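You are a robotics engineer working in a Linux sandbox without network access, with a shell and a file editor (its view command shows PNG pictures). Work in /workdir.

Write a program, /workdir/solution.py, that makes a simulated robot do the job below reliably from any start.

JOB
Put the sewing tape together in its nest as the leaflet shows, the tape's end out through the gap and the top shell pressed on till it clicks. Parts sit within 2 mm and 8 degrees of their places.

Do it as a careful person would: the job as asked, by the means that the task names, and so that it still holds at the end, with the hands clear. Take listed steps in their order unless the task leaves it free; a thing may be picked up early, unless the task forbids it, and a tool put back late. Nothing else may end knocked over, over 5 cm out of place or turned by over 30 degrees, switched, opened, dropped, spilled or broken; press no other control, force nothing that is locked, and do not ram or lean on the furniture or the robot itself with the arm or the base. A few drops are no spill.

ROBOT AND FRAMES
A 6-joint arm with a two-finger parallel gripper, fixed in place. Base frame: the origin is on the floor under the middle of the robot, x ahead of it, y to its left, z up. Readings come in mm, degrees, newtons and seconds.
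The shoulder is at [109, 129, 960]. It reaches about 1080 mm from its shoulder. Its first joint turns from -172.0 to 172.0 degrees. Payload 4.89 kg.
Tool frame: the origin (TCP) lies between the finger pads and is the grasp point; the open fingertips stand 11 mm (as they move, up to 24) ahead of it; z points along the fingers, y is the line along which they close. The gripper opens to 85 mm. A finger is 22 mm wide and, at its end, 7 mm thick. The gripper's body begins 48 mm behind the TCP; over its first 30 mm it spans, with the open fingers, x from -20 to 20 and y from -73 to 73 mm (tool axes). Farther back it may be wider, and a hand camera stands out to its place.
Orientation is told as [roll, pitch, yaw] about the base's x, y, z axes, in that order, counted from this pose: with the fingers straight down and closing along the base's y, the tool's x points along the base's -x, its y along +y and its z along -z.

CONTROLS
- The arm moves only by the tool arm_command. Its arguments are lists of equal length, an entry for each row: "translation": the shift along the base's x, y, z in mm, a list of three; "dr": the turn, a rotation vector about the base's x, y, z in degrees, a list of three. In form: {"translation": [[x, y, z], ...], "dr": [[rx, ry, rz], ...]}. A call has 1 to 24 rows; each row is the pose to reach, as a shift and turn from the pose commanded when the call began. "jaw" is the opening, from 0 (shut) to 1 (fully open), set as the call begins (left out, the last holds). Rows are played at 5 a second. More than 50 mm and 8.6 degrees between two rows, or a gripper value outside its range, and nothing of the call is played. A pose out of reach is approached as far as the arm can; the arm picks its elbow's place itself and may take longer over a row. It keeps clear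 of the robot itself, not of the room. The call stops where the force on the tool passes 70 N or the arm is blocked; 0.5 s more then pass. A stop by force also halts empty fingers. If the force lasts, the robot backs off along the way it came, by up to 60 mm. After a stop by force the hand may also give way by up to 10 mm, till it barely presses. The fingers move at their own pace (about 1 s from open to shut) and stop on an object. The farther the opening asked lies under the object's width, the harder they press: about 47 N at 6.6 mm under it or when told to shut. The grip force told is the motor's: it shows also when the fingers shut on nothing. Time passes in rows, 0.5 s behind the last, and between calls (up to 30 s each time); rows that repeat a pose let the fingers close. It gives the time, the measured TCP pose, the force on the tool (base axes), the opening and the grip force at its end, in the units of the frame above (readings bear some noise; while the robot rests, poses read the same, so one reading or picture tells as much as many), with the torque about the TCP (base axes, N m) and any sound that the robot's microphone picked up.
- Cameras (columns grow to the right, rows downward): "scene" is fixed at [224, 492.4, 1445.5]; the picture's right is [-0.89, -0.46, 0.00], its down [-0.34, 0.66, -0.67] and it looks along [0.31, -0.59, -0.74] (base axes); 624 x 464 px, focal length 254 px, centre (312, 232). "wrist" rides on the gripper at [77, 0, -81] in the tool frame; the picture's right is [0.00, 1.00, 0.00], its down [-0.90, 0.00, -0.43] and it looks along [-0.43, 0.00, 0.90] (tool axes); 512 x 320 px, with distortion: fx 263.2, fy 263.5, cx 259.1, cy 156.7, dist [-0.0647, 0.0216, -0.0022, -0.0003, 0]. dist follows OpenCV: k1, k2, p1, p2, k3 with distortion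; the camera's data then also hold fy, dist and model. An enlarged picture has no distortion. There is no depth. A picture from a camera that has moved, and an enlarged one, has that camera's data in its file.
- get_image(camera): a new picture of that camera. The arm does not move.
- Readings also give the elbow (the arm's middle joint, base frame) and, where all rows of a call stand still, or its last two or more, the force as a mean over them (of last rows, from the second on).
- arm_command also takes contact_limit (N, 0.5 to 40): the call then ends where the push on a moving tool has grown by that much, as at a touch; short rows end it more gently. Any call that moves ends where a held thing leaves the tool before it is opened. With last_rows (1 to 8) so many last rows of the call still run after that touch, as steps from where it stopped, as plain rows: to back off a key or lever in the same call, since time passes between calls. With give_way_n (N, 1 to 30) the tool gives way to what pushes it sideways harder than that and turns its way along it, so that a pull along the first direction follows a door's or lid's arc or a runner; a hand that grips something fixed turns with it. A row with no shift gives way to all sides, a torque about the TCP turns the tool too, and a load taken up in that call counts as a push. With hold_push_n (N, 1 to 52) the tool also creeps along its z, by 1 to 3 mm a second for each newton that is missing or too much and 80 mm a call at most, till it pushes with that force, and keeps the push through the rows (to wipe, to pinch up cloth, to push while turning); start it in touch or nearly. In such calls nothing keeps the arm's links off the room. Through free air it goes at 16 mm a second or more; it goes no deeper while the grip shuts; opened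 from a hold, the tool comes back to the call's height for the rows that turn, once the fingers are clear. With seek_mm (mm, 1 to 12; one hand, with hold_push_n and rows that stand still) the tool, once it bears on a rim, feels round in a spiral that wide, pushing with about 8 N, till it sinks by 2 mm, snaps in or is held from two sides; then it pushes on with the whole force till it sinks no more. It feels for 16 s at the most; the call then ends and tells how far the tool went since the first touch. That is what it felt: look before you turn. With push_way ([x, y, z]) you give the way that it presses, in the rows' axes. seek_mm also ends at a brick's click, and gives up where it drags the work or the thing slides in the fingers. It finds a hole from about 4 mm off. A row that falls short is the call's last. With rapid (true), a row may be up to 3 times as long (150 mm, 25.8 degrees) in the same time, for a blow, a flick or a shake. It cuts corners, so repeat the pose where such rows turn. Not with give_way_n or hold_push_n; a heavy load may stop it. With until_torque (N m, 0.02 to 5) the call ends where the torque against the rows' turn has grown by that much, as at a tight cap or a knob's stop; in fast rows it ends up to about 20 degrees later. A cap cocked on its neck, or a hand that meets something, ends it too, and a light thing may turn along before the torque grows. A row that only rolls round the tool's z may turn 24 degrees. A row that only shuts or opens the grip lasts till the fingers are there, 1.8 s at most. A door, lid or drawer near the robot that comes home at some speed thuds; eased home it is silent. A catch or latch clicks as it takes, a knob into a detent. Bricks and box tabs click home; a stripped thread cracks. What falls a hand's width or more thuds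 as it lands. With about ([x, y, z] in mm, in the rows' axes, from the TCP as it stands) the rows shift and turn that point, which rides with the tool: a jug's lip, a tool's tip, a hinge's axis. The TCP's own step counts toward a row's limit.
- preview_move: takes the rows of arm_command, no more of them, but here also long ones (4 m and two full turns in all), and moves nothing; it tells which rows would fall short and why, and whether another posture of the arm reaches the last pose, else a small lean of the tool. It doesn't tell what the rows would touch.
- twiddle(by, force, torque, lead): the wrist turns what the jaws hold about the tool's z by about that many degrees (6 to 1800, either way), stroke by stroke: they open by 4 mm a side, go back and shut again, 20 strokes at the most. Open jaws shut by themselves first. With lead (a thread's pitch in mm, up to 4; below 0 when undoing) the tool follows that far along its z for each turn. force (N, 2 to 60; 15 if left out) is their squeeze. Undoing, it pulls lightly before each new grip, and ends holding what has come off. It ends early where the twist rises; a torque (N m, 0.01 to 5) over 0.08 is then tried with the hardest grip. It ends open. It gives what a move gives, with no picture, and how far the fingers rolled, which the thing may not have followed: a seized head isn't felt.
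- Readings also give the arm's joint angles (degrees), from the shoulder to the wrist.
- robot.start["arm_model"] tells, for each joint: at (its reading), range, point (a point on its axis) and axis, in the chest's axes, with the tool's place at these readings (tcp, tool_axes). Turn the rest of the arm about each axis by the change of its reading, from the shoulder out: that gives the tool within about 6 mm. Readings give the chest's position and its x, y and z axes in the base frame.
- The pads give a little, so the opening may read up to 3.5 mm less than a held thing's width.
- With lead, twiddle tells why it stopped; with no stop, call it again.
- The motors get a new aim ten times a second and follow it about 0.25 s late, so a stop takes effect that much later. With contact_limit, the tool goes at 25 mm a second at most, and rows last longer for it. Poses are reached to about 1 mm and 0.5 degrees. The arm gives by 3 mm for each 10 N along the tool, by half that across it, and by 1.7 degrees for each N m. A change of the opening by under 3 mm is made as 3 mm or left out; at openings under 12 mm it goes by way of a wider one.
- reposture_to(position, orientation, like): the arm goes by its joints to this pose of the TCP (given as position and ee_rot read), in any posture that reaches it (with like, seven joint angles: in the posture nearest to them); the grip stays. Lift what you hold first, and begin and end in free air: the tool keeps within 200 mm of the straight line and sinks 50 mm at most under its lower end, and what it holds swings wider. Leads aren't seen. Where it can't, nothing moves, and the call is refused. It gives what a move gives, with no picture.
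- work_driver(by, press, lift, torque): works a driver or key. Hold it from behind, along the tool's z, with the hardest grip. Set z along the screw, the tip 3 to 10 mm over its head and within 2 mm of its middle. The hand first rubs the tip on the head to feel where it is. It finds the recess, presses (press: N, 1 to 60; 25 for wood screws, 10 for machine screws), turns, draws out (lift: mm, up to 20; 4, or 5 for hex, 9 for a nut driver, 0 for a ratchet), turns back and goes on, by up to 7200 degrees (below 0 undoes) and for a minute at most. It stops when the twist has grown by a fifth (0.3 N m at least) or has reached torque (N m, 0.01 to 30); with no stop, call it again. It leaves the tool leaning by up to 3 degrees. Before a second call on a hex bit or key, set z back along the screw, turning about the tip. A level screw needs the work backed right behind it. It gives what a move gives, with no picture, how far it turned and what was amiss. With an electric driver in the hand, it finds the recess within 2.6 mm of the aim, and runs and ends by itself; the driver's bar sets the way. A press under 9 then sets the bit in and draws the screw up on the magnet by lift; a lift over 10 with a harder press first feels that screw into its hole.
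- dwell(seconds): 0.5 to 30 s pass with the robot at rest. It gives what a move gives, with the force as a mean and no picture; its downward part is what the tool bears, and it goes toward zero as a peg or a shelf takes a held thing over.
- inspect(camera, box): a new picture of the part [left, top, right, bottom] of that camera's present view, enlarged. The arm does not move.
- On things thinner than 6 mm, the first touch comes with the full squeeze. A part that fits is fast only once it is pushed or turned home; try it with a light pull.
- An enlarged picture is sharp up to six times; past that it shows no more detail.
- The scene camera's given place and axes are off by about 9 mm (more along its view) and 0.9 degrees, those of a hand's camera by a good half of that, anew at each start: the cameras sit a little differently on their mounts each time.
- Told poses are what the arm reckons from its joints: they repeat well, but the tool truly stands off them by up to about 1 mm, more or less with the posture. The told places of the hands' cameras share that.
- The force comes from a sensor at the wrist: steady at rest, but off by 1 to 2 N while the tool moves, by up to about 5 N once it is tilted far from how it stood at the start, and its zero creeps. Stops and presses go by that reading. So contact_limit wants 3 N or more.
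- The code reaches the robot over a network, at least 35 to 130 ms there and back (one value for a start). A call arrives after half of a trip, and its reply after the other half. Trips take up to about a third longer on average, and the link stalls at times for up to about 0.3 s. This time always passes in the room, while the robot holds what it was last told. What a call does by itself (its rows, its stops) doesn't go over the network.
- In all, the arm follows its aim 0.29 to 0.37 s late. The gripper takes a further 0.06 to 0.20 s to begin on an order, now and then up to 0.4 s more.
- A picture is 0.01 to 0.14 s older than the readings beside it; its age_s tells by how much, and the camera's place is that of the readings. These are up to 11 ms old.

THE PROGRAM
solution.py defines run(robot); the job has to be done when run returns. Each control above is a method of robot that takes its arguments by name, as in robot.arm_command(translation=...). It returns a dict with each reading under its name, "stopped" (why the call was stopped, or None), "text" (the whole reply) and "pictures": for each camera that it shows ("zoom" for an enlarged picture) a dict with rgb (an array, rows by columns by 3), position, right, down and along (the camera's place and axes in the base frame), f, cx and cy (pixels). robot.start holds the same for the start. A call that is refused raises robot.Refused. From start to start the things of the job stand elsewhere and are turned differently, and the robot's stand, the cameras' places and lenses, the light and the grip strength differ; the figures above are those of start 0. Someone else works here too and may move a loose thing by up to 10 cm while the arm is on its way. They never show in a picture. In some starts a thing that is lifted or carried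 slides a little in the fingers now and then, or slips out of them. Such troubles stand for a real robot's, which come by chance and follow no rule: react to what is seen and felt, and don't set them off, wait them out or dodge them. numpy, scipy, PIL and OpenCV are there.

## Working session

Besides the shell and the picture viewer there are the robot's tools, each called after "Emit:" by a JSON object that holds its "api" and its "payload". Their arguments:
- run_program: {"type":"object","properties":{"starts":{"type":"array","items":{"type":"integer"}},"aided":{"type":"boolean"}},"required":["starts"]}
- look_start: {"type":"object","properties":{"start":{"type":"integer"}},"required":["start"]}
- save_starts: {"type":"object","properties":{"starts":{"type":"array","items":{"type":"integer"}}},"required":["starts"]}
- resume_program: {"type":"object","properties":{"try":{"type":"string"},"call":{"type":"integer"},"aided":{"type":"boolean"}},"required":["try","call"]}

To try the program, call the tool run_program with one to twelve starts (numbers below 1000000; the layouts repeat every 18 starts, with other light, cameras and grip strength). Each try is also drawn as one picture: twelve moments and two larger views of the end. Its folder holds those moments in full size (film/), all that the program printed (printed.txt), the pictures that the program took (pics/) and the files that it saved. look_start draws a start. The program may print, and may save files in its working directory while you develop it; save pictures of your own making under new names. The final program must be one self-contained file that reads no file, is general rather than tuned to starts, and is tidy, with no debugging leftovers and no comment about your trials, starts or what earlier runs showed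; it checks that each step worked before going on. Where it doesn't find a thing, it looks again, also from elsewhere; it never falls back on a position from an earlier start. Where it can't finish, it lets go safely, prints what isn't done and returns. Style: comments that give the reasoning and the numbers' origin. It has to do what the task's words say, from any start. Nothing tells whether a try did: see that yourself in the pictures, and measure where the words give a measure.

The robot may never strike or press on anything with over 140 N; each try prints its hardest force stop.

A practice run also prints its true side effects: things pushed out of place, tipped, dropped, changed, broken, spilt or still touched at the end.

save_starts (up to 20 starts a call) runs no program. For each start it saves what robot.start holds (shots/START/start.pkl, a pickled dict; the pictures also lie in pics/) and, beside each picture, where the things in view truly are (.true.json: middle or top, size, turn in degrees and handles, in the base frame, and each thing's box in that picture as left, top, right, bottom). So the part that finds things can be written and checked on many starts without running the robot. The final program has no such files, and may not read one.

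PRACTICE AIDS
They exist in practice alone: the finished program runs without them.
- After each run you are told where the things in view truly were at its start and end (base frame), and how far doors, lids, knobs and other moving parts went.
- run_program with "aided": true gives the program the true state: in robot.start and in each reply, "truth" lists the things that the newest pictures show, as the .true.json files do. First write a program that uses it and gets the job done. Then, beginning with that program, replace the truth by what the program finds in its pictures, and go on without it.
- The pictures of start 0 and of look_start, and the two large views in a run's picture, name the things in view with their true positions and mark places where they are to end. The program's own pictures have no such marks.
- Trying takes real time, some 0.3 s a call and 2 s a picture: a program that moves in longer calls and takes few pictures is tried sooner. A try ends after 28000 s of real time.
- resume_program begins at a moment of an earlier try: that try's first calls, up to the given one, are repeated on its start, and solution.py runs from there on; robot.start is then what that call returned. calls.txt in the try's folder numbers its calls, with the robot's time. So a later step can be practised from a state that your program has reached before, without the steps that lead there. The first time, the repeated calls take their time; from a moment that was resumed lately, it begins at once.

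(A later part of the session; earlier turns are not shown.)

```bash
cd /workdir && cat src/f_*.py src/g_*.py src/h_*.py
```

```text
# ---------------------------------------------------------------- the hand camera

class Eye:
    """The hand camera. error is its true pose in the frame that is told of it."""

    def __init__(self, robot, arm):
        self.robot, self.arm = robot, arm
        self.lens = robot.start['pictures']['wrist']
        self.mounts = [inverse(arm.tool) @ camera_frame(self.lens)]
        self.error = np.eye(4)
        self.doubt = 7.0    # how far the fingers may be from where a picture should show them

    @property
    def mount(self):
        """The camera's true pose in the tool frame; readings are averaged."""
        last = self.mounts[-1]
        changes = [inverse(last) @ m for m in self.mounts[1:] or self.mounts]
        mean = pose(np.mean([c[:3, 3] for c in changes], 0),
                    np.mean([rotation_vector(c) for c in changes], 0))
        return last @ mean @ self.error

    def zoom(self, point, size):
        """An enlarged view, about size mm high, round a point."""
        arm, lens = self.arm, self.lens
        arm.rest()
        x, y, depth = transform(inverse(arm.tool @ self.mount), point)
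        radius2 = (x * x + y * y) / depth ** 2
        focal = lens['f'] * (1 + lens['dist'][0] * radius2 + lens['dist'][1] * radius2 ** 2)
        full = np.array(lens['rgb'].shape[1::-1]) / 2
        # Past six times an enlargement shows nothing more.
        half = full * np.clip(size / 2 * focal / depth / full[1], 1 / 6, 1)
        middle = np.clip(np.array([x, y]) / depth * focal + (lens['cx'], lens['cy']), half, 2 * full - half)
        box = [int(round(edge)) for edge in np.r_[middle - half, middle + half]]
        picture = self.robot.inspect(camera='wrist', box=box)['pictures']['zoom']
        self.mounts.append(inverse(arm.tool) @ camera_frame(picture))
        view = View(picture, self.error)
        fingers = hand_boxes(arm.gap)[:6] + np.array([[-self.doubt], [self.doubt]])
        for corners in transform(arm.tool, box_corners(fingers)):
            view.hide(corners)
        return view

    def in_hand(self, point, size):
        """A view for measuring from the tool, free of the noise in the readings."""
        view = self.zoom(point, size)
        view.camera = self.arm.tool @ self.mount
        return view

    def pose_for(self, point, yaw, lean, distance, ray=11.5):
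        """The tool pose at which the camera sees the point from this distance, on
        a ray that is ray degrees off the tool's z: above the fingers in the picture."""
        tool = tool_pose(yaw, lean)
        sight = self.mount[:3, 3] + distance * transform(pitch(-ray), UP)
        return shifted(tool, point - transform(tool, sight))

    def calibrate(self, views, frames, top):
        """Find the camera's error and the nest's pose from views at several yaws.
        Turning shows the camera's level offset; the plate's height (top), which
        was felt, gives the rest. Returns the nest's pose and the misfit in mm."""
        edges = [find_edges(v, NEST_OUTLINE, f, 0.6) for v, f in zip(views, frames)]
        start = pose(np.r_[frames[-1][:2, 3], top]) @ spin(heading(frames[-1][:3, 0]))

        def nest(x):
            return shifted(start @ spin(x[8]), (x[6], x[7], 0))

        def errors(x):
            error = pose(x[:3], x[3:6])
            return np.concatenate([misfit(v, e, nest(x), v.told @ error) for v, e in zip(views, edges)]) - x[9]

        # The mount is known to be off by about 5 mm and half a degree.
        x = least_squares(lambda x: np.r_[errors(x), x[:3] / 25, x[3:6] / 2.5], np.zeros(10),
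                          loss='soft_l1', f_scale=0.3).x
        self.error, self.doubt = pose(x[:3], x[3:6]), 0.7
        return nest(x), float(np.median(np.abs(errors(x))))


# ---------------------------------------------------------------- getting about on the bench

def clearance(tool, gap, obstacles):
    """The least distance from the hand to points on the tops of other things.
    Points under the hand's lowest corner are passed over."""
    boxes = hand_boxes(gap)
    lowest = transform(tool, box_corners(boxes))[..., 2].min()
    points = transform(inverse(tool), obstacles[obstacles[:, 2] > lowest - 0.2])
    points = points[(np.abs(points[:, :2]) < 125).all(1)][:, None]
    outside = np.maximum(np.maximum(boxes[:, 0] - points, points - boxes[:, 1]), 0)
    return float(np.sqrt((outside ** 2).sum(2).min(initial=1e4)))


class Bench:
    """What is known of the bench: where things are and what is in the way."""

    def __init__(self):
        self.height = 730.0     # a usual bench; it is measured at the nest
        self.nest = None
        self.leaflet = np.zeros((0, 3))     # points on its face
        self.wood = np.zeros((0, 3))
        self.places = {}        # the last known pose of each part
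        self.seated = []

    def other_parts(self, without):
        return [transform(frame, part.surface()) for part, frame in self.places.items() if part is not without]

    def surface(self, without=None):
        """Points on the tops of all known things."""
        nest = [] if self.nest is None else [transform(self.nest, NEST_SURFACE)]
        return np.vstack([self.leaflet, self.wood] + nest + self.other_parts(without))

    def tall_things(self):
        return np.vstack([self.leaflet, self.wood[self.wood[:, 2] > self.height + 2 * PLATE_HEIGHT]])

    def stack_top(self):
        """The height of the highest point that a part has to pass on its way in."""
        return self.nest[2, 3] + max([3.9] + [part.seat + part.height for part in self.seated])

    def safe_height(self):
        """The height that clears all low things; before the survey, the leaflet too."""
        if self.nest is None:
            return self.height + 280
        tops = [transform(frame, part.surface())[:, 2].max() for part, frame in self.places.items()]
        return max([self.height + 30, self.stack_top()] + tops) + 8

    def loose(self):
        return [part for part in self.places if part not in self.seated]

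    def gap(self, part, frame):
        """The level distance from the nearest point of a part to the origin of a frame."""
        return np.hypot(*(transform(self.places[part], part.surface()) - frame[:3, 3]).T[:2]).min()


class Traveller:
    """Takes the hand, and what it holds, from place to place."""

    def __init__(self, robot):
        self.arm = Arm(robot)
        self.eye = Eye(robot, self.arm)
        self.bench = Bench()
        self.held = None        # the part in the hand
        self.hold = None        # its pose in the tool frame

    def lowest(self, tool, gap=None):
        """The height of the lowest point of the hand and of what it holds."""
        points = box_corners(hand_boxes(self.arm.gap if gap is None else gap)).reshape(-1, 3)
        if self.held:
            points = np.vstack([points, transform(self.hold, self.held.surface())])
        return transform(tool, points)[:, 2].min()

    def turn_to(self, tool):
        """By how many degrees the hand has to turn to reach this pose."""
        return np.linalg.norm(yaw_and_lean(tool) - yaw_and_lean(self.arm.tool))

    def check_grip(self, stopped=None):
        """Fingers that have lost their part reach the opening asked and stop pressing."""
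        if self.held and (self.arm.squeeze < 3 or 'left the tool' in (stopped or '')):
            part, self.held = self.held, None
            self.bench.places[part] = pose(np.r_[(self.arm.tool @ self.hold)[:2, 3], self.bench.height])
            raise Trouble(f'the {part.name} slipped out of the fingers')

    def check(self, stopped):
        self.check_grip(stopped)
        if stopped:
            raise Trouble(f'the arm stopped: {stopped}')

    def travel(self, goal):
        """Go up, across at a height that clears the bench's things, and down."""
        def raised(tool):
            return shifted(tool, UP * max(0.0, height - self.lowest(tool)))

        obstacles = self.bench.tall_things()
        for height in self.bench.safe_height() + np.arange(0, 300, 25):
            start, end = raised(self.arm.aim), raised(goal)
            across = [raised(tool) for tool in route(start, end, 16 if self.held else 35)]
            if all(clearance(tool, self.arm.gap, obstacles) > 8 for tool in across):
                break
        self.check(self.arm.play(path(self.arm.aim, start, 15) + across + path(end, goal, 15) + [goal]))

    def lower(self, depth, limit=TOUCH, step=1.0):
        """Go straight down by depth or until the force has grown by limit; tells which."""
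        stopped = self.arm.feel(-UP * depth, limit, step)
        self.check_grip(stopped)
        return bool(stopped)

    def retreat(self, shift):
        """Back off from a thing. As the last touch of the fingers goes, the arm may take
        that for a lost part and stop once on its way."""
        goal = shifted(self.arm.aim, shift)
        if self.arm.move(goal, 4.0):
            self.check(self.arm.move(goal, 4.0))

    def aim_camera(self, point, distance, yaws=None, ray=11.5, lean=11.5):
        """Bring the camera before a point, as near to the wished distance and lean as
        reach and room allow. Where lean and ray are equal, it looks straight down."""
        now = yaw_and_lean(self.arm.tool)[0]
        yaws = now + np.arange(-180, 180, 15) if yaws is None else yaws
        options = [(abs(yaw - now) / 200 + abs(other - lean) / 8 + extra / 30, yaw, other, distance + extra)
                   for yaw in yaws for other in (11.5, 0, 22, -12, 33, -24, 44) for extra in (0, 35, 80, 160)]
        obstacles = self.bench.surface()
        for _, *option in sorted(options):
            tool = self.eye.pose_for(point, *option, ray)
            # There must also be room to set the fingers to any opening.
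            if (reachable(tool) and self.lowest(tool, 0) > self.bench.height + 30
                    and min(clearance(tool, gap, obstacles) for gap in (0, FULL_OPENING)) > 8):
                return self.travel(tool)
        raise Trouble('there is no place to look from')

    def look(self, point, size, distance=150.0, **wishes):
        self.aim_camera(point, distance, **wishes)
        return self.eye.zoom(point, size)

    def feel_height(self, tool, gap, expected, doubt):
        """The height at which the fingertips, set to this opening over a level place
        (the tool's yaw and x, y), first touch something."""
        arm = self.arm
        if abs(arm.gap - gap) > 2:
            self.check(arm.shift(UP * max(0.0, expected + doubt + 12 - self.lowest(arm.aim))))
            arm.grip(gap)
        start = shifted(tool, UP * (expected + doubt + fingertip(gap) - tool[2, 3]))
        if apart(start, arm.aim) < 20 and self.turn_to(start) < 20:
            self.check(arm.move(start))
        else:
            self.travel(start)
        self.lower(2 * doubt, step=min(doubt / 8, 2.0))
        return arm.tool[2, 3] - fingertip(arm.gap)


# ---------------------------------------------------------------- finding the nest and the parts

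UPRIGHT = 6.0   # degrees: a smaller slant is within the error of a picture


class Finder(Traveller):
    """Surveys the bench, calibrates the camera and measures where the parts are."""

    def __init__(self, robot):
        super().__init__(robot)
        self.overview = []      # the views of the latest survey

    def survey(self, y, distance, near=430, far=1140):
        """Picture a strip of the bench in rows, each of three enlarged views side by side.
        The camera is on the far side of the hand, as far round as the last joint goes:
        that way the arm holds it straight over most of the bench."""
        size, views = 0.49 * distance, []
        for x in np.arange(near, far, 0.73 * size):
            point = np.array([x, y, self.bench.height])
            try:
                self.aim_camera(point, distance, [148 + heading((640, y))])
            except Trouble:
                continue
            views += [self.eye.zoom(point + side * 0.95 * size * self.arm.tool[:3, 1], size)
                      for side in (-1, 0, 1)]
        return views

    def without_leaflet(self, views):
        """The leaflet shows the nest and the parts too, so it is left out."""
        views = [view.copy() for view in views]
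        for view in views:
            view.hide(self.bench.leaflet)
        return views

    def learn_leaflet(self):
        """Find the leaflet in the survey, with the camera as it is now known."""
        for view in self.overview:
            view.camera = view.told @ self.eye.error
        face = find_leaflet(self.overview, self.bench.height)
        if face is not None:
            self.bench.leaflet = transform(face, slab(LEAFLET_WIDTH + 20, LEAFLET_LENGTH, 0, 10)
                                           + (0, LEAFLET_LENGTH / 2, 0))
        return self.without_leaflet(self.overview)

    def explore(self):
        """Survey the bench from high above, find the nest and calibrate on it."""
        bench = self.bench
        for y in (200, 0, 400, 200):
            self.overview += self.survey(y, 390)
            views = self.learn_leaflet()
            bench.nest = find_nest(views, bench.height)
            if bench.nest is None:
                continue
            bench.wood = find_wood(views, bench.height, bench.nest)
            try:
                self.calibrate()
            except Trouble as trouble:
                print(f'{trouble}; looking for the nest again')
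                continue
            bench.wood = find_wood(self.learn_leaflet(), bench.height, bench.nest)
            return
        raise GiveUp('the nest was not found')

    def calibrate(self):
        """Measure the camera's error and the nest's pose from four sides."""
        bench, views, frames = self.bench, [], []
        # Half of the views are from above, half are aslant like those of a held part.
        above, aslant = dict(distance=200.0), dict(distance=160.0, ray=32, lean=0)
        for yaw, wishes in ((140, aslant), (80, dict(distance=260.0)), (-40, aslant), (-100, above),
                            (-130, aslant), (0, above), (50, aslant), (150, above)):
            view = self.look(bench.nest[:3, 3], 110, yaws=yaw + np.array([0, -15, 15, -30, 30]), **wishes)
            frame, match = recognise([view], NEST_OUTLINE, [bench.nest], 24, (-12, 0, 12), (1, 1, 5))
            if match > 0.6:
                views.append(view)
                frames.append(frame)
            if len(views) == 4:
                break
        else:
            raise Trouble('the nest does not show')
        bench.nest, _ = self.eye.calibrate(views, frames, np.mean([f[2, 3] for f in frames]))
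        top = self.feel_plate()
        bench.nest, miss = self.eye.calibrate(views, frames, top)
        if miss > 0.4:
            raise Trouble('the views of the nest do not agree')
        bench.height = top - PLATE_HEIGHT
        self.overview += views

    def feel_plate(self):
        """The height of the nest's plate. A part may lie on it, so it is felt in several
        places until the two lowest agree."""
        heights = []
        for x, y in ((10, 0), (-12, 0), (0, 42), (0, -42), (38, 0)):
            place = tool_pose(heading(self.bench.nest[:3, 1]), 0, transform(self.bench.nest, (x, y, 0)))
            heights = sorted(heights + [self.feel_height(place, 0, self.bench.nest[2, 3], 24)])
            self.arm.shift(UP * 24)
            if len(heights) > 1 and heights[1] - heights[0] < 1.0:
                return np.mean(heights[:2])
        raise Trouble('the nest\'s plate was not felt')

    def by_outline(self, part, views):
        """Places, as (score, position), where the views show something like the upright part.
        Those where a view may show some other known thing score lower."""
        bench, tall = self.bench, self.bench.tall_things()
        others = np.vstack([tall, tall * (1, 1, 0) + UP * bench.height, transform(bench.nest, NEST_FITTINGS)]
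                           + bench.other_parts(part))
        found = sightings(self.without_leaflet(views), part, bench.height + PLATE_HEIGHT / 2)
        return [(score - 0.5 * (np.linalg.norm(np.cross(others - position, ray), axis=1).min() < 2), position)
                for score, position, ray in sorted(found, key=first_item, reverse=True)[:400]]

    def by_contrast(self, part, views):
        """Places, as (score, position), where something unknown lies on the bench."""
        bench, found = self.bench, []
        board = bench.wood[bench.wood[:, 2] < bench.height + 2 * PLATE_HEIGHT]
        for view in self.without_leaflet(views):
            for top in [transform(bench.nest, NEST_SURFACE), board] + bench.other_parts(part):
                body = np.vstack([top, top * (1, 1, 0) + UP * bench.height])
                view.hide(np.vstack([body + margin for margin in level_shifts(3, 6)]))
            found += specks(view, bench.height + part.radius)
        return found

    def candidates(self, part, views, count):
        """The likeliest places of a part in these views, upright or fallen. Places far
        from the nest come last."""
        def best(found, number):
            chosen = []
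            for _, position in sorted(found, key=lambda entry: farness(entry[1]) - entry[0]):
                if len(chosen) < number and all(apart(pose(position), other) > 12 for other in chosen):
                    chosen.append(pose(position))
            return chosen

        def farness(position):
            return max(apart(pose(position), self.bench.nest) - 250, 0) / 1000

        upright = best(self.by_outline(part, views), count)
        yield from upright[:1]
        yield from best(self.by_contrast(part, views), 2)
        yield from upright[1:]

    def guesses(self, part):
        """Places to look for a part: where it was last, round there as far as someone
        may have moved it (100 mm), then all over the bench, in ever finer pictures."""
        last = self.bench.places.get(part)
        if last is None:
            yield from self.candidates(part, self.overview, 4)
        else:
            yield last
            x, y = last[:2, 3]
            yield from self.candidates(part, self.survey(y, 270, x - 100, x + 110), 5)
        middle = self.bench.nest[1, 3]
        self.overview = self.survey(middle, 390)
        yield from self.candidates(part, self.overview, 6)
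        for side in (0, -230, 230):
            yield from self.candidates(part, self.survey(middle + side, 240), 6)

    def identify(self, part, guess):
        """Look closely where a part may be. Returns the view and the part's pose, or None.
        A part that does not seem to stand upright is also looked at aslant."""
        point, outline = np.r_[guess[:2, 3], self.bench.height], part.outline
        middle, size = np.r_[point[:2], max(part.middle(guess)[2], point[2])], part.span + 30
        upright, fallen = attitudes(part, (0,), point), attitudes(part, (12, 25) + part.tumbles, point)
        views = [self.look(middle, size)]
        frame, match = max(recognise(views, outline, upright, 18, (0, 12, 24), (0.3, 0.3, 0)),
                           recognise(views, outline, [levelled(guess)], 3, (0,), (0.3, 0.3, 0), 0.8),
                           key=lambda result: result[1])
        if match < SURE:
            other, other_match = recognise(views, outline, fallen, 18, (0, 16), (5, 5, 0))
            if max(match, other_match) < FAINT:
                return None
            self.arm.grip(FULL_OPENING)     # the slanting view goes between the fingers
            # Of a drum on its side, one of the faces has to show.
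            yaws = heading(other[:3, 2]) + np.array([0, 30, -30, 180, 150, -150]) if part is DRUM else None
            views.append(self.look(part.middle(frame if match > other_match else other), size,
                                   yaws=yaws, ray=32, lean=0))
            frame, match = recognise(views, outline, [frame], 2, (0,), (1, 1, 0))
            other, other_match = recognise(views, outline, [other], 2, (0,), (8, 8, 0))
            if other_match > match + 0.1:
                frame, match = other, other_match
        # The drum's rim and bore can pass for the button or the spring.
        twin = part is not DRUM and DRUM in self.bench.loose() and apart(frame, self.bench.places[DRUM]) < 5
        sunk = transform(frame, part.surface())[:, 2].min() < self.bench.height - 6
        if match < FAIR or twin or sunk:
            return None
        if part is DRUM:
            frame = coil_end(views, frame)
        elif part.keyed:
            frame = key_angle(views[0], part, frame)
        return None if frame is None else (views[0], frame)

    def find(self, part):
        """Find a part and note its pose. Returns the view that shows it from above."""
        for guess in self.guesses(part):
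            try:
                found = self.identify(part, guess)
            except Trouble:
                continue
            if found:
                view, frame = found
                self.bench.places[part] = frame
                return view
        raise GiveUp(f'the {part.name} is nowhere to be seen')

    def confirm(self, part, first):
        """Look at a part again from where the tool is now. The first view fixed a ray on which
        it lies; this one tells where along that ray, and that it is still there. Returns
        whether the part rests on the bench or on the nest's plate."""
        bench, outline = self.bench, part.outline
        frame, leeway = bench.places[part], 3
        if slant(frame) < UPRIGHT:
            frame, leeway = levelled(frame), 0.01
        view = self.eye.in_hand(part.middle(frame), part.span)
        ray = first.sight(frame[:3, 3])
        shifts = np.vstack([level_shifts(1, 0.5) + ray * depth for depth in np.arange(-8, 8.1, 0.4)])
        frame, _ = search([first, view], outline, turns_of(outline, frame), shifts, 0.4)
        frame, _ = fit([first, view], outline, frame, (2, 2, 3, leeway, leeway, 0))
        if match_in(view, outline, frame) < TRACE:
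            raise Trouble(f'the {part.name} is no longer where it was')
        foot = transform(frame, part.surface())[:, 2].min()
        support = min(bench.height, bench.nest[2, 3], key=lambda height: abs(height - foot))
        supported = abs(support - foot) < 2.5
        bench.places[part] = shifted(frame, UP * (support - foot) * supported)
        return supported
```

```bash
cd /workdir && cat src/i_*.py src/j_*.py
```

```text
# ---------------------------------------------------------------- picking up and putting down

SQUEEZE = 4.0       # the opening asked lies this far under a part's width: about 25 N
SLACK = 6.0         # the open fingers' room round a part that they are to take
RELEASE = 3.5       # the same on letting go: the least change that the gripper makes
PAD = 11.0          # half a finger's width
LEANS = (-20, 60)   # farther, the camera or the hand's body would meet the bench
STAND_OFF = 48.0    # this far beside its goal, a held part leaves the camera a free view of it


def beside(tool, rise):
    return shifted(tool, UP * rise - STAND_OFF * direction(heading(tool[:3, 0])))


def grasps(part):
    """Ways to hold an upright part, as (cost, tool pose in the part's frame). The tool
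    leans only for reach, and is set off along its pads only for room. A leaning pad
    takes the part just inside its lowest corner."""
    tip, ways = fingertip(part.width), []
    for rank, tips in enumerate(part.tips):
        for offset in (0, 4, -4, 7.5, -7.5) if part.radius < PAD else (0,):
            ways.append((3 * rank + abs(offset) / 2, tool_pose(0, 0, (offset, 0, tips + tip))))
    for lean in (10, 18, 26, 32, 38):
        corner = transform(tool_pose(0, lean), (-PAD, 0, tip))
        inset = min(1.3 / np.tan(np.radians(lean)), 6.0) + 1
        ways.append((8 + lean / 3, tool_pose(0, lean, (inset, 0, part.tips[0] - 0.2) - corner)))
    return sorted(ways, key=first_item)


def all_round(frame, step=15):
    return [frame @ spin(angle) for angle in range(0, 360, step)]


class Handler(Finder):
    """Picks parts up, stands them upright and puts them down."""

    def room(self, tool, part, slack, obstacles):
        """The hand's least distance to other things, shut on a part and open; 0 if the
        arm cannot get there from above."""
        if not (reachable(tool) and reachable(shifted(tool, UP * 45))):
            return 0.0
        if transform(tool, box_corners(hand_boxes(part.width)))[..., 2].min() < self.bench.height + 0.4:
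            return 0.0
        return min(clearance(tool, gap, obstacles) for gap in (part.width, part.width + slack))

    def cost(self, tool, room):
        return 12 / min(room, 12) + self.turn_to(tool) / 200 + 2 * (abs(posture(tool)[1]) > 155)

    def landing(self, part, hold, goals, obstacles):
        """The best way to bring a held part to one of these poses, as (cost, goal), or None.
        Where the fingers would meet something first, the part is let go a little higher."""
        tall = self.bench.tall_things()
        for lift in (0, 0.6, 1.2, 1.8):
            options = []
            for goal in goals:
                goal = shifted(goal, UP * lift)
                tool = goal @ inverse(hold)
                room, view = self.room(tool, part, RELEASE, obstacles), beside(tool, 30)
                if room > 0.3 and reachable(view) and clearance(view, part.width, tall) > 8:
                    options.append((self.cost(tool, room) + lift, goal))
            if options:
                return min(options, key=first_item)
        return None

    def plan_grasp(self, part, goals):
        """The tool pose to take an upright part with, so that it can then be brought
        to one of the goals; None if there is no such pose."""
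        base, obstacles = levelled(self.bench.places[part]), self.bench.surface(without=part)
        beside = np.vstack([obstacles, transform(base, part.extra)])
        least, best = np.inf, None
        for cost, grasp in grasps(part):
            if cost + 2 >= least:
                break
            options = []
            for turned in all_round(base, 5):
                room = self.room(turned @ grasp, part, SLACK, beside)
                if room > 0.7:
                    options.append((cost + self.cost(turned @ grasp, room), turned @ grasp))
            # A round part can be turned as needed on the way, so its best grasp will do.
            for cost, tool in sorted(options, key=first_item)[:None if part.keyed else 1]:
                landing = cost + 1 < least and self.landing(part, inverse(tool) @ base, goals, obstacles)
                if landing and cost + landing[0] < least:
                    least, best = cost + landing[0], tool
        return best

    def plan_righting(self, part):
        """The tool pose to take a fallen part with. The fingers close along the axis that
        it has to be turned about, and take it near the corner that will be their lowest.
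        The lean is chosen so that the hand can then turn it far enough."""
        frame, obstacles = self.bench.places[part], self.bench.surface(without=part)
        frame = frame if slant(frame) < 165 else pose(frame[:3, 3]) @ pitch(180)
        contact = transform(frame, UP * part.tiers[0][1] / 2)
        inset, width = min(5.0, 0.7 * part.radius), 2 * part.radius
        floor = max(self.bench.height, transform(frame, part.surface())[:, 2].min()) + 0.5
        away = heading(frame[:3, 2]) + 180
        options = []
        for yaw in range(0, 360, 15) if slant(frame) > 165 else (away, away + 180):
            for lean in (-20, 0, 15, 30):
                tool = tool_pose(yaw, lean)
                tool = shifted(tool, contact - transform(tool, (inset - PAD, 0, fingertip(width) - inset)))
                rise = max(0.0, floor - self.lowest(tool, width))
                tool = shifted(tool, UP * rise)
                room = min(clearance(tool, gap, obstacles) for gap in (width, width + SLACK))
                turn = lean - LEANS[0] if yaw == away + 180 and slant(frame) < 165 else LEANS[1] - lean
                if rise < 0.65 * inset and room > 0.7 and reachable(tool) and reachable(shifted(tool, UP * 45)):
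                    options.append((self.cost(tool, room) + max(slant(frame) - turn, 30) + abs(lean) / 4, tool))
        return min(options, key=first_item)[1] if options else None

    def reach_down(self, part, tool, supported):
        """Lower the open fingers to the grasp. Where they can, they first feel for the top
        that the part rests on. Returns how much higher than thought that top is."""
        arm, bench = self.arm, self.bench
        spare = self.lowest(tool) - transform(bench.places[part], part.surface())[:, 2].min()
        feel = supported and clearance(shifted(tool, UP * (0.5 - spare)), arm.gap, bench.surface(part)) > 0.7
        end = tool[2, 3] - spare * feel
        touched = self.lower(arm.aim[2, 3] - end + 4 * feel, step=1.5)
        error = (arm.tool[2, 3] - end) * touched
        if error > 2:
            raise Trouble(f'the fingers met something beside the {part.name}')
        if feel:
            self.check(arm.shift(UP * (tool[2, 3] + error - arm.aim[2, 3]), 2.0))
        return error * feel

    def plan(self, part, goals):
        return self.plan_righting(part) if goals is None else self.plan_grasp(part, goals)

    def pick(self, part, first, goals):
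        """Take a part that the view first has just shown, so that it can be brought to
        one of the goals. Without goals, it is a fallen part that is to be righted."""
        arm, bench = self.arm, self.bench
        width = 2 * part.radius if goals is None else part.width

        def above(height):
            tool = self.plan(part, goals)
            if tool is None:
                raise Trouble(f'there is no room to grip the {part.name}')
            top = transform(bench.places[part], part.surface())[:, 2].max()
            return tool, shifted(tool, UP * (top + height - self.lowest(tool)))

        arm.grip(width + SLACK)
        self.travel(above(22)[1])
        supported = self.confirm(part, first)
        tool, start = above(4)
        if self.turn_to(start) > 10:
            self.travel(start)
        else:
            self.check(arm.move(start))
        frame = shifted(bench.places[part], UP * self.reach_down(part, tool, supported))
        hold = inverse(arm.tool) @ frame
        hold[1, 3] -= transform(hold, UP * part.tiers[0][1] / 2)[1]     # the fingers centre it
        arm.grip(width - SQUEEZE)
        if arm.squeeze < 6 or arm.gap > width + 1.5:
            arm.grip(max(arm.gap, width) + SLACK)
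            raise Trouble(f'the fingers did not close on the {part.name}')
        self.held, self.hold = part, hold
        del bench.places[part]
        # No part weighs as much as a newton, so a thing that resists is not one.
        if arm.feel(UP * 15, 15, 3.0) and arm.squeeze > 3:
            self.let_go(SLACK)
            raise Trouble(f'what seemed to be the {part.name} does not lift')
        self.check_grip()

    def let_go(self, slack=RELEASE):
        part = self.held
        self.bench.places[part] = self.arm.tool @ self.hold
        self.held = None
        self.arm.grip(max(self.arm.gap, part.width) + slack)
        self.retreat(UP * (part.height + 12))

    def put_down(self, goals):
        """Set the held part down on the bench in one of these poses."""
        landing = self.landing(self.held, self.hold, goals, self.bench.surface())
        if landing is None:
            raise Trouble(f'there is no room to put the {self.held.name} down')
        self.travel(shifted(landing[1], UP * 18) @ inverse(self.hold))
        self.lower(22, step=1.5)
        self.let_go(SLACK)

    def free_spots(self, part, near):
        """Places round the nest with room for a part and for the fingers, nearest first."""
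        bench = self.bench
        obstacles = bench.surface(without=part)[:, :2]
        spots = [pose(np.r_[bench.nest[:2, 3], bench.height] + direction(angle) * radius)
                 for angle in range(0, 360, 15) for radius in (100, 125, 150, 175)]
        options = []
        for spot in spots:
            room = np.linalg.norm(obstacles - spot[:2, 3], axis=1).min() - part.span / 2
            if room > 0 and reachable(tool_pose(0, 0, spot[:3, 3] + UP * 90)):
                options.append((apart(spot, near) + 10 * max(0.0, 25 - room), spot))
        if not options:
            raise GiveUp(f'there is no room to put the {part.name} down')
        return [spot for _, spot in sorted(options, key=first_item)]

    def roll_upright(self):
        """Drag a held part's rim over the bench under a push of 10 N. The rim sticks, so
        the part swivels between the pads, by some 50 degrees toward its foot."""
        arm = self.arm
        way, unloaded = -direction(heading((arm.tool @ self.hold)[:3, 2])), arm.force[2]
        for step in range(12):
            self.check(arm.nudge(1.3 * way * (step > 0) + UP * np.clip((arm.force[2] - unloaded - 10) / 4, -2, 2)))

    def set_aside(self):
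        """Put the held part on a free spot. One that was not upright is turned toward
        upright as far as the hand can lean; from under 50 degrees it falls onto its foot."""
        part, arm, bench = self.held, self.arm, self.bench
        frame, obstacles = arm.aim @ self.hold, bench.surface()
        lean = np.degrees(np.arcsin(arm.aim[2, 0]))
        lean = min(np.r_[lean, np.arange(LEANS[0], LEANS[1] + 1, 2.5)], key=lambda angle: slant(tool_pose(0, angle) @ self.hold))
        steep = slant(tool_pose(0, lean) @ self.hold) > 50
        for spot in self.free_spots(part, frame):
            options = []
            for yaw in range(-180, 180, 15):
                tool = tool_pose(yaw, lean)
                tool = shifted(tool, spot[:3, 3] - part.middle(tool @ self.hold))
                tool = shifted(tool, UP * (bench.height - self.lowest(tool)))
                room = clearance(tool, arm.gap + SLACK, obstacles)
                if room > 6 + 12 * steep and reachable(tool) and reachable(shifted(tool, UP * 60)):
                    options.append((self.cost(tool, room) + abs((abs(posture(tool)[1]) - 45) * lean) / 2000, tool))
            if options:
                self.travel(shifted(min(options, key=first_item)[1], UP * 18))
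                self.lower(24, step=1.5)
                if steep:
                    self.roll_upright()
                return self.let_go(SLACK)
        raise GiveUp(f'there is no room to put the {part.name} down')

    def move_aside(self, part):
        """Bring a part to a free spot near the nest, and nearer to upright if it has
        fallen. If it is hemmed in, its nearest neighbour is moved instead."""
        bench, hemmed = self.bench, []
        while True:
            first, frame = self.find(part), bench.places[part]
            goals = None if slant(frame) > UPRIGHT else all_round(self.free_spots(part, frame)[0], 30)
            if self.plan(part, goals) is not None:
                self.pick(part, first, goals)
                return self.set_aside()
            hemmed.append(part)
            near = [other for other in bench.loose() if other not in hemmed and bench.gap(other, frame) < 60]
            if not near:
                raise Trouble(f'there is no room to grip the {hemmed[0].name}')
            part = min(near, key=lambda other: bench.gap(other, frame))


# ---------------------------------------------------------------- fitting the parts

# Where else to try a part that does not go in: the parts' play and chamfers take up
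# about 0.6 mm, so these tries cover errors of up to 2 mm.
RETRIES = np.vstack([np.zeros(3), 0.9 * direction(np.arange(0, 360, 60)), 1.6 * direction(np.arange(30, 360, 60))])


class Fitter(Handler):
    """Puts parts into the nest and checks them there."""

    def seats(self, part):
        seat = shifted(self.bench.nest, UP * part.seat)
        return [seat] if part.keyed else all_round(seat)

    def see_hold(self):
        """Measure how the part lies in the hand. A part that has slid is not trusted:
        one view cannot tell how much of that was downward."""
        part, arm = self.held, self.arm
        view = self.eye.in_hand(part.middle(arm.tool @ self.hold), part.span)
        frame, axes = arm.tool @ self.hold, spin(heading(arm.tool[:3, 0]))[:3, :3]
        # The spring's coils also fit one coil further on, so the expected place is favoured.
        (near, near_score), (far, far_score) = (
            search([view], part.outline, turns_of(part.outline, frame),
                   np.arange(-reach, reach + 0.1, 0.25)[:, None] * axes[:, 0], 0.3) for reach in (0.75, 7))
        seen, share = fit([view], part.outline, far if far_score > 1.25 * near_score else near,
                          (2, 0.3, 0.2, 0.3, 0.5, 0), axes)
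        if share > FAINT:
            self.hold = inverse(arm.tool) @ seen
        # Only the wide parts show in one view that they have tilted.
        tilted, better = fit([view], part.outline, seen, (2, 0.5, 2, 3, 3, 0), axes)
        if (share > FAINT and apart(seen, frame) > 1.6
                or part.radius > PAD and better > max(share + 0.1, FAINT) and slant(tilted) > 3.2):
            raise Trouble(f'the {part.name} has slid in the fingers')

    def see_stack(self):
        """Check that the last part is still in place, and tell how far the axis of the nest
        or the lower shell is from its told place, as seen from where the tool is."""
        bench = self.bench
        view = self.eye.in_hand(bench.nest[:3, 3], 80)
        view.hide(transform(self.arm.tool @ self.hold, self.held.surface() * 1.05))
        outline = LOWER.outline if bench.seated else NEST_OUTLINE
        frame, _ = search([view], outline, [bench.nest], level_shifts(3, 0.5), 0.5)
        frame, share = fit([view], outline, frame, (1, 1, 0.05, 0.02, 0.02, 0))
        shift = (frame[:3, 3] - bench.nest[:3, 3]) * (1, 1, 0)
        if not bench.seated:
            return shift * (share > FAINT)
        last = bench.seated[-1]
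        place = shifted(self.seats(last)[0], shift)
        if last is not SPRING:      # it hardly shows on the white hub; the button's height checks it
            place, _ = search([view], last.outline, [place], level_shifts(1.2, 0.3), 0.3)
            share = min(share, fit([view], last.outline, place, (1, 1, 0.2, 1, 1, 0))[1])
        if share < FAINT:
            raise Trouble(f'the {bench.seated.pop().name} does not show in its place any more')
        return shift

    def sink(self, height):
        """Lower the tool to this height; tells whether the part went in that far. After
        a first touch, a firmer push lets a chamfer draw it to the middle."""
        for limit in (TOUCH, 8):
            self.lower(self.arm.tool[2, 3] - height + 1, limit)
            if self.arm.tool[2, 3] < height + 1.2:
                return True
        return False

    def insert(self, part):
        """Bring the held part beside the nest, measure both, lower it in and let go."""
        arm, bench = self.arm, self.bench
        landing = self.landing(part, self.hold, self.seats(part), bench.surface())
        if landing is None:
            raise Trouble(f'the {part.name} cannot be fitted as it is held')
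        planned = landing[1] @ inverse(self.hold)
        # This much over the stack, it also passes if it has slid down a little.
        entry = bench.stack_top() + 7 - landing[1][2, 3]
        self.travel(beside(planned, entry + 1))
        self.see_hold()
        tool = shifted(planned, (landing[1] - planned @ self.hold)[:3, 3] + self.see_stack())
        self.check(arm.move(shifted(tool, UP * entry), 12.0))
        for offset in RETRIES:
            if offset.any():
                self.check(arm.shift(UP * 2.5))
                self.check(arm.move(shifted(tool, offset + UP * (arm.aim[2, 3] - tool[2, 3]))))
            if self.sink(tool[2, 3]):
                return self.let_go()
        raise Trouble(f'the {part.name} does not go in')

    def looks_seated(self, part):
        """Whether the part was seen on the nest's axis and turned the right way, with a margin
        to the job's 8 degrees. A part that is down in its seat has only 1 mm of play, so
        its height, which is felt next, settles the job's 2 mm."""
        frame, seat = self.bench.places[part], self.seats(part)[0]
        turn = wrap(heading(frame[:3, 0]) - heading(seat[:3, 0])) * part.keyed
        return apart(frame, seat) < 2.4 and slant(frame) < UPRIGHT and abs(turn) < 6

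    def feel_seated(self, part):
        """Tamp a part with the fingertips; returns how much higher than its seat it stands."""
        seat, (gap, height) = self.seats(part)[0], part.probe
        yaws = yaw_and_lean(self.arm.tool)[0] + np.array([0, -30, 30, -60, 60, -120, 120])
        tools = [tool_pose(yaw, 0, seat[:3, 3] + UP * 60) for yaw in yaws]
        tool = next(filter(reachable, tools), tools[0])
        doubt = max(self.bench.stack_top() - seat[2, 3], 6) + 2
        return self.feel_height(tool, gap, seat[2, 3] + height, doubt) - seat[2, 3] - height

    def press(self):
        """Press the top shell on with both fingertips, on either side of the button. The
        arm gives, so each step of 2 mm adds about 5 N. Tells whether it clicked."""
        arm = self.arm
        start, unloaded = arm.aim, arm.force[2]
        clicked = False
        for _ in range(16):
            stopped = arm.nudge(-2 * UP)
            clicked = 'snap' in arm.heard or 'click' in arm.heard
            # Push fits take up to 45 N, and the arm stops by itself at 70.
            if stopped or clicked or arm.force[2] - unloaded > 54:
                break
        self.retreat(UP * (start[2, 3] + 8 - arm.aim[2, 3]))
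        return clicked
```

```bash
cd /workdir && cat src/k_*.py src/l_*.py; cat dev/hook.py dev/main.py dev/sum.py
```

```text
# ---------------------------------------------------------------- a button that sticks in the top shell

WEDGED_HEIGHT = 11.5    # of such a button's foot; about level with the nest's plate
FREE = TOP.radius + BUTTON.radius
# The plate's edges behind which a gap in the nest leaves room for the button: direction and distance.
OPEN_EDGES = {0: PLATE_SIZE[0] / 2, 90: PLATE_SIZE[1] / 2, -90: PLATE_SIZE[1] / 2}


class Loosener(Fitter):
    """The button may be found jammed in the top shell's rim, its flange through the wall.
    The shell is then backed against the nest's plate and the button worked out onto it."""

    def see_wedge(self):
        """Find the top shell; tells whether the button sticks in it, and notes where."""
        bench = self.bench
        self.find(TOP)
        level = pose(np.r_[bench.places[TOP][:2, 3], bench.height + WEDGED_HEIGHT])
        view = self.eye.zoom(level[:3, 3], 2 * (FREE + 12))
        shifts = level_shifts(FREE + 3, 0.8)
        # The shell's white print must not pass for the cap, so places that are mostly red are left out.
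        redness = sample(view.channel('red', 2 * view.scale(level[:3, 3])),
                         view.project(BUTTON.middle(level) + shifts))
        shifts = shifts[(np.hypot(*shifts.T[:2]) < FREE + 3) & ~(redness > 0.15)]
        frame, score = search([view], BUTTON_CAP, [level], shifts, 0.8)
        frame, share = fit([view], BUTTON_CAP, frame, (1, 1, 0.3, 3, 3, 0))
        if score < FAINT or share < TRACE:
            return False
        bench.places[BUTTON] = pose(frame[:3, 3])
        return apart(frame, level) < FREE - 0.3

    def is_backed(self, shell, out):
        """Whether one of the plate's open edges stands square before the shell in the direction out."""
        nest = self.bench.nest
        ahead = transform(inverse(nest), shell[:3, 3] + direction(out) * (TOP.radius + 9))
        askew = np.abs(wrap(out + 180 - heading(nest[:3, 0]) - np.array(list(OPEN_EDGES)))).min()
        return askew < 25 and (np.abs(ahead[:2]) < PLATE_SIZE / 2).all()

    def back_shell(self, out):
        """Stand the shell at the plate's freest edge, with the button toward the plate."""
        bench = self.bench
        first = self.find(TOP)
        others = np.vstack([bench.leaflet, bench.wood] + [
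            transform(bench.places[part], part.surface()) for part in bench.loose() if part not in (TOP, BUTTON)])
        turn, options = wrap(heading(bench.places[TOP][:3, 0]) - out), []
        for angle, half in OPEN_EDGES.items():
            edge = bench.nest @ spin(angle + 180) @ pose((-half, 0, -PLATE_HEIGHT))
            room = min(np.hypot(*(others - point).T[:2]).min() for point in transform(edge, [(-28, 0, 0), (-4, 0, 0)]))
            if abs(posture(edge @ FINGERS_DOWN)[1]) < 135:
                options.append((-min(room, 55), angle, edge @ pose((-TOP.radius - 1, 0, 0)) @ spin(turn)))
        goal = min(options)[2]
        self.pick(TOP, first, [goal])
        del bench.places[BUTTON]
        self.put_down([goal])

    def push_button(self, shell, out, radius):
        """Push a deeply set button outward with the fingertips' edge. Their other edge
        holds the shell down, or it would tip over the plate's edge."""
        arm, way = self.arm, direction(out)
        arm.grip(0)
        start = shell[:3, 3] + way * (radius - BUTTON.width / 2 - PAD - 1.5)
        start[2] = self.bench.height + TOP.height + fingertip(0) + 12
        self.travel(tool_pose(out, -4, start))
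        unloaded = arm.force
        self.lower(16)

        def push(force):
            for _ in range(30):
                felt = arm.force - unloaded
                missing = force + felt @ way
                if abs(missing) < 2.5 or (arm.tool[:3, 3] - start) @ way > FREE - radius:
                    return
                excess = felt[2] - 5 - 0.35 * abs(felt @ way)
                self.check(arm.nudge(way * np.clip(missing / 4, -3, 2) + UP * np.clip(excess / 4, -2, 2)))

        try:
            # The force stays under the arm's own stop; small twists make the button creep.
            push(59)
            for twist in (6, -12, 6):
                push(54)
                self.check(arm.move(arm.aim @ spin(twist), 1.0))
            push(59)
            push(5)
        finally:
            self.retreat(UP * 25 - way * 2)

    def rock_button(self, button, out):
        """Grip the cap and pull. A button that comes away is put aside; one that holds
        is rocked and twisted, so that the shell's weight works it out."""
        arm, way, tip = self.arm, direction(out), fingertip(BUTTON.width)
        arm.grip(BUTTON.width + 8)
        grasp = tool_pose(out, 0, np.r_[button[:2, 3], self.bench.height + TOP.height + 0.3 + tip])
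        self.travel(shifted(grasp, UP * 12))
        self.lower(12)
        arm.grip(0)
        if arm.gap > BUTTON.width - 3:
            hold = inverse(arm.tool) @ pose(np.r_[arm.tool[:2, 3], button[2, 3]])
            if not arm.feel(way * 12, 4):
                self.held, self.hold = BUTTON, hold
                del self.bench.places[BUTTON]
                return self.set_aside()
            rock, zero = 12 * direction(out - 90), np.zeros(3)
            for turn, shift in ((rock, 2 * way + UP), (20 * UP, zero), (-40 * UP, zero), (20 * UP, zero),
                                (-rock, -2 * way - UP)):
                goal = turned_about(arm.aim, transform(arm.aim, UP * (tip - 1)), turn)
                if arm.play(path(arm.aim, shifted(goal, shift), 2.0, 2.0)):
                    break
        arm.grip(BUTTON.width + 8)
        self.retreat(UP * 15)

    def loosen(self):
        """One round of work on a button that was just seen wedged."""
        shell, button = self.bench.places[TOP], self.bench.places[BUTTON]
        out, radius = heading(button[:3, 3] - shell[:3, 3]), apart(shell, button)
        if not self.is_backed(shell, out):
            self.back_shell(out)
        elif radius < TOP.radius - 0.5:
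            self.push_button(shell, out, radius)
        else:
            self.rock_button(button, out)


# ---------------------------------------------------------------- the job

NEST_ROOM = 42.0    # the tape's end and the fingers reach this far from the nest's axis
SNAP = 1.0          # the top shell sinks by this much as it clicks


class Job(Loosener):
    def __init__(self, robot):
        super().__init__(robot)
        self.rounds = 0         # spent on the part whose turn it is
        self.clicked = False

    def persist(self, step, tries, what):
        """Repeat a step till it tells that it is done. Each try begins with an empty
        hand and a new look, whatever went wrong in the last."""
        for _ in range(tries):
            try:
                if self.held:
                    self.set_aside()
                if step():
                    return
            except Trouble as trouble:
                print(f'{trouble}; trying again')
        raise GiveUp(f'{what} did not work')

    def take_stock(self, parts):
        """Find parts, so that the hand can keep clear of them. One that is missing
        now is looked for again when its turn comes."""
        for part in parts:
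            try:
                self.find(part)
            except GiveUp as reason:
                print(reason)

    def free_button(self):
        """Work on the wedged button; tells whether it is seen to lie free."""
        if self.see_wedge():
            self.loosen()
            return False
        self.find(BUTTON)
        return True

    def advance(self):
        """Take the next part a step further; tells whether the tape is finished."""
        bench = self.bench
        part = STEPS[len(bench.seated)]
        self.rounds += 1
        # A part takes two rounds. When it takes twice as many, another may have got in its way.
        if self.rounds % 4 == 0:
            self.take_stock([other for other in bench.loose() if other is not part])
        for other in bench.loose():
            if other is not part and bench.gap(other, bench.nest) < NEST_ROOM:
                self.move_aside(other)
        first = self.find(part)
        if not self.looks_seated(part):
            if slant(bench.places[part]) > UPRIGHT or self.plan_grasp(part, self.seats(part)) is None:
                self.move_aside(part)
                return False
            self.pick(part, first, self.seats(part))
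            self.insert(part)
            # The next round looks at the part in its seat. The spring hardly shows there.
            if part is not SPRING:
                return False
        proud = self.feel_seated(part)
        if not -0.9 - SNAP * (part is TOP) < proud < 0.9:
            print(f'the {part.name} stands {proud:.1f} mm off its seat; fitting it anew')
            self.move_aside(part)
            if proud < 0:       # something is missing under it
                del bench.seated[-1:]
        elif part is not TOP or self.close():
            bench.places[part][2, 3] = self.seats(part)[0][2, 3]
            bench.seated.append(part)
            self.rounds = 0
        return len(bench.seated) == len(STEPS)

    def close(self):
        """Press the top shell on; tells whether it is then seen and felt to be home."""
        self.clicked = self.press() or self.clicked
        self.find(TOP)
        return self.looks_seated(TOP) and self.feel_seated(TOP) < (0.0 if self.clicked else -0.6 * SNAP)

    def assemble(self):
        self.explore()
        wedged = self.see_wedge()
        self.take_stock([part for part in STEPS if part not in self.bench.places])
        if wedged:
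            self.persist(self.free_button, 24, 'freeing the button from the top shell')
        self.persist(self.advance, 80, 'fitting the parts')

    def withdraw(self):
        """Put down what is held, and lift the hand clear."""
        try:
            if self.held:
                self.set_aside()
        except (Trouble, GiveUp) as trouble:
            print(trouble)
        if self.held:
            self.lower(self.lowest(self.arm.tool) - self.bench.height + 3, step=2.0)
            self.let_go(SLACK)
        self.arm.shift(UP * max(0.0, self.bench.height + 160 - self.lowest(self.arm.aim)))


def run(robot):
    job = Job(robot)
    try:
        job.assemble()
        print('The sewing tape is put together and its top shell has clicked.')
    except (GiveUp, Trouble, robot.Refused) as reason:
        left = ', '.join(part.name for part in STEPS if part not in job.bench.seated)
        print(f'Stopped: {reason}. Not fitted: {left}.')
    job.withdraw()


# ======== development hook ========
import pickle, time, traceback
np.set_printoptions(precision=2, suppress=True, linewidth=200)
TN={'lower shell':'lower tape shell','spring drum':'spring drum','spool':'tape spool','brake ring':'brake ring','button spring':'button spring','rewind button':'rewind button','top shell':'top tape shell'}
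SPY=[None]
def log(*a): open('log.txt','a').write(' '.join(str(round(x,2) if isinstance(x,float) else x) for x in a)+'\n')
class Spy:
    def __init__(s,r):
        s.r=r; s.start=r.start; s.Refused=r.Refused; s.T={}; s.n=0; s.cnt=0; s.upd(r.start); SPY[0]=s
    def upd(s,o):
        for t in o.get('truth',[]): s.T[t['name']]=t
    def __getattr__(s,k):
        f=getattr(s.r,k)
        def g(**kw):
            o=f(**kw); s.upd(o); s.n+=1
            if 'position' in o and k!='dwell' and k!='inspect':
                extra={a:(round(b,3) if isinstance(b,float) else b) for a,b in kw.items() if a not in('translation','dr')}
                log(f"      {s.n} t={o['time']} rows={len(kw.get('dr',[]))} {extra or ''} -> {o['position']} {o['ee_rot']} F={o['ft_force']} gap={o['finger_gap']} g={o['finger_force']} {(o['stopped'] or '')[:50]} {o.get('heard','')}")
            return o
        return g
def vdict(view):
    d=dict(view.__dict__); d['rgb']=d['rgb'].astype('u1'); d['mask']=d['mask'].astype('f2'); return d
def fs(F): return '%s yaw %.1f slant %.1f'%(F[:3,3],heading(F[:3,0]),slant(F))
def note(tag,views,part,frame,share):
    s=SPY[0]; s.cnt+=1; t=s.T.get(TN.get(part.name)) if part else None
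    log(f'[{s.n}] #{s.cnt} {tag} {part.name if part else ""}',fs(frame),'match %.2f'%share,('| true',t['centre'],t.get('foot_top_z'),t['yaw'],t['tilt']) if t else '')
    pickle.dump(dict(view=vdict(views[-1]),views=[vdict(v) for v in views[:-1]],tag=tag,part=part and part.name,frame=frame,share=share,truth=t),open(f'n{s.cnt:03d}.pkl','wb'))
def _byo(outline):
    return next((p for p in STEPS if p.outline is outline),None)
_fit=fit
def fit(views,outline,frame,*a,**k):
    F,sh=_fit(views,outline,frame,*a,**k)
    import sys; who=sys._getframe(1).f_code.co_name
    if who=='match_in': who=sys._getframe(2).f_code.co_name.replace('<genexpr>','recognise')
    if who!='recognise': note(who,views,_byo(outline),F,sh)
    return F,sh
_rec=recognise
def recognise(views,outline,frames,*a,**k):
    F,sh=_rec(views,outline,frames,*a,**k); note('rec%d'%len(frames),views,_byo(outline),F,sh); return F,sh
def trace(cls,*names):
    for name in names:
        if not hasattr(cls,name): continue
        def mk(f,name):
            def g(self,*a,**k):
                log(f'[{SPY[0].n}] > {name}',*[x.name for x in a if isinstance(x,Part)])
                try: r=f(self,*a,**k)
                except Trouble as e: log(f'[{SPY[0].n}] ! {name}: {e}'); raise
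                if isinstance(r,(float,bool)): log(f'[{SPY[0].n}] < {name}',r)
                return r
            return g
        setattr(cls,name,mk(getattr(cls,name),name))
def save_state(job):
    s=SPY[0]; b=dict(job.bench.__dict__); b['seated']=[p.name for p in b['seated']]; b['places']={p.name:f for p,f in b['places'].items()}
    j={k:v for k,v in job.__dict__.items() if k not in('arm','eye','bench','held','overview')}
    pickle.dump(dict(bench=b,eye={k:v for k,v in job.eye.__dict__.items() if k not in('robot','arm')},job=j,held=job.held and job.held.name,aim=job.arm.aim,T=s.T,n=s.n,cnt=s.cnt),open(f'state_{s.n}.pkl','wb')); log('   state',s.n)
def load_state(robot,f,cls):
    import os
    d=pickle.load(open(f,'rb')); P={p.name:p for p in STEPS}; robot=Spy(robot)
    job=cls.__new__(cls); job.arm=Arm(robot); job.eye=Eye.__new__(Eye); job.eye.__dict__.update(d['eye'],robot=robot,arm=job.arm)
    job.bench=Bench(); job.bench.__dict__.update(d['bench']); job.bench.seated=[P[n] for n in d['bench']['seated']]; job.bench.places={P[n]:f for n,f in d['bench']['places'].items()}
    job.__dict__.update(d['job']); job.held=P.get(d['held']); job.arm.aim=d['aim']; robot.T=d['T']; robot.n=d['n']; robot.cnt=d['cnt']; job.overview=[]
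    sv=os.path.dirname(f)+'/sv.pkl'
    if os.path.exists(sv):
        for x in pickle.load(open(sv,'rb'))['views']:
            v=View.__new__(View); v.__dict__.update(x); v.rgb=v.rgb.astype('f4'); v.mask=v.mask.astype('f4'); job.overview.append(v)
    return job
def save_survey(job): pickle.dump(dict(views=[vdict(v) for v in job.overview],T=SPY[0].T,nest=job.bench.nest,height=job.bench.height,wood=job.bench.wood,leaflet=job.bench.leaflet),open('sv.pkl','wb'))
_run=run
trace(Job,'feel_height','calibrate','survey','find','pick','insert','sink','set_aside','put_down','move_aside','see_wedge','back_shell','push_button','rock_button','reach_down','feel_seated','press','close','see_hold','see_stack','confirm','roll_upright')
_adv=Job.advance
def advance(self):
    save_state(self); return _adv(self)
Job.advance=advance
_fb=Job.free_button
def free_button(self):
    save_state(self); return _fb(self)
Job.free_button=free_button
_ex=Job.explore
def explore(self):
    _ex(self); save_survey(self); save_state(self)
Job.explore=explore
_print=print
def print(*a): _print(f'[{SPY[0].n}]',*a); log(f'[{SPY[0].n}] PRINT',*a)
def run(robot):
    _run(Spy(robot))
    print('cpu %.0f'%time.process_time())
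#!/usr/bin/env python3
# compact summary of run logs
import sys,re,glob
for r in sys.argv[1:]:
  for d in sorted(glob.glob(f'/workdir/runs/{r}*')):
    L=open(d+'/log.txt').read().split('\n'); out=[]; part=''; sinks=0
    for l in L:
        m=re.match(r'\[(\d+)\] (.*)',l)
        if not m: continue
        t=m.group(2)
        if t.startswith('> insert'): out.append(f'\n  {m.group(1)} {t[9:][-6:]}:'); sinks=0
        elif ' see_hold ' in t and t[0]=='#': out.append('hold'+re.search(r'match (\S+)',t).group(1))
        elif ' see_stack ' in t and t[0]=='#': out.append('st'+re.search(r'match (\S+)',t).group(1))
        elif ' confirm ' in t and t[0]=='#':
            c=re.search(r'match (\S+)',t).group(1)
            if out and out[-1].startswith('cf'): out[-1]='cf'+c
            else: out.append('cf'+c)
        elif t.startswith('< sink'): out.append('in' if 'True' in t else 'x')
        elif t.startswith('< feel_seated'): out.append('proud'+t.split()[-1])
        elif t.startswith('< reach_down'): out.append('dz'+t.split()[-1])
        elif t.startswith('< press'): out.append('click' if 'True' in t else 'NOCLICK')
        elif t.startswith('> survey'): out.append('SURVEY')
        elif re.match(r'> (set_aside|back_shell|push_button|rock_button)',t): out.append(f'<{m.group(1)} '+t[2:]+'>')
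        elif t.startswith('PRINT') and 'cpu' not in t: out.append(f'[{m.group(1)} {t[6:].replace("; trying again","")[:60]}]')
    print(d.split('/')[-1],' '.join(out))
```

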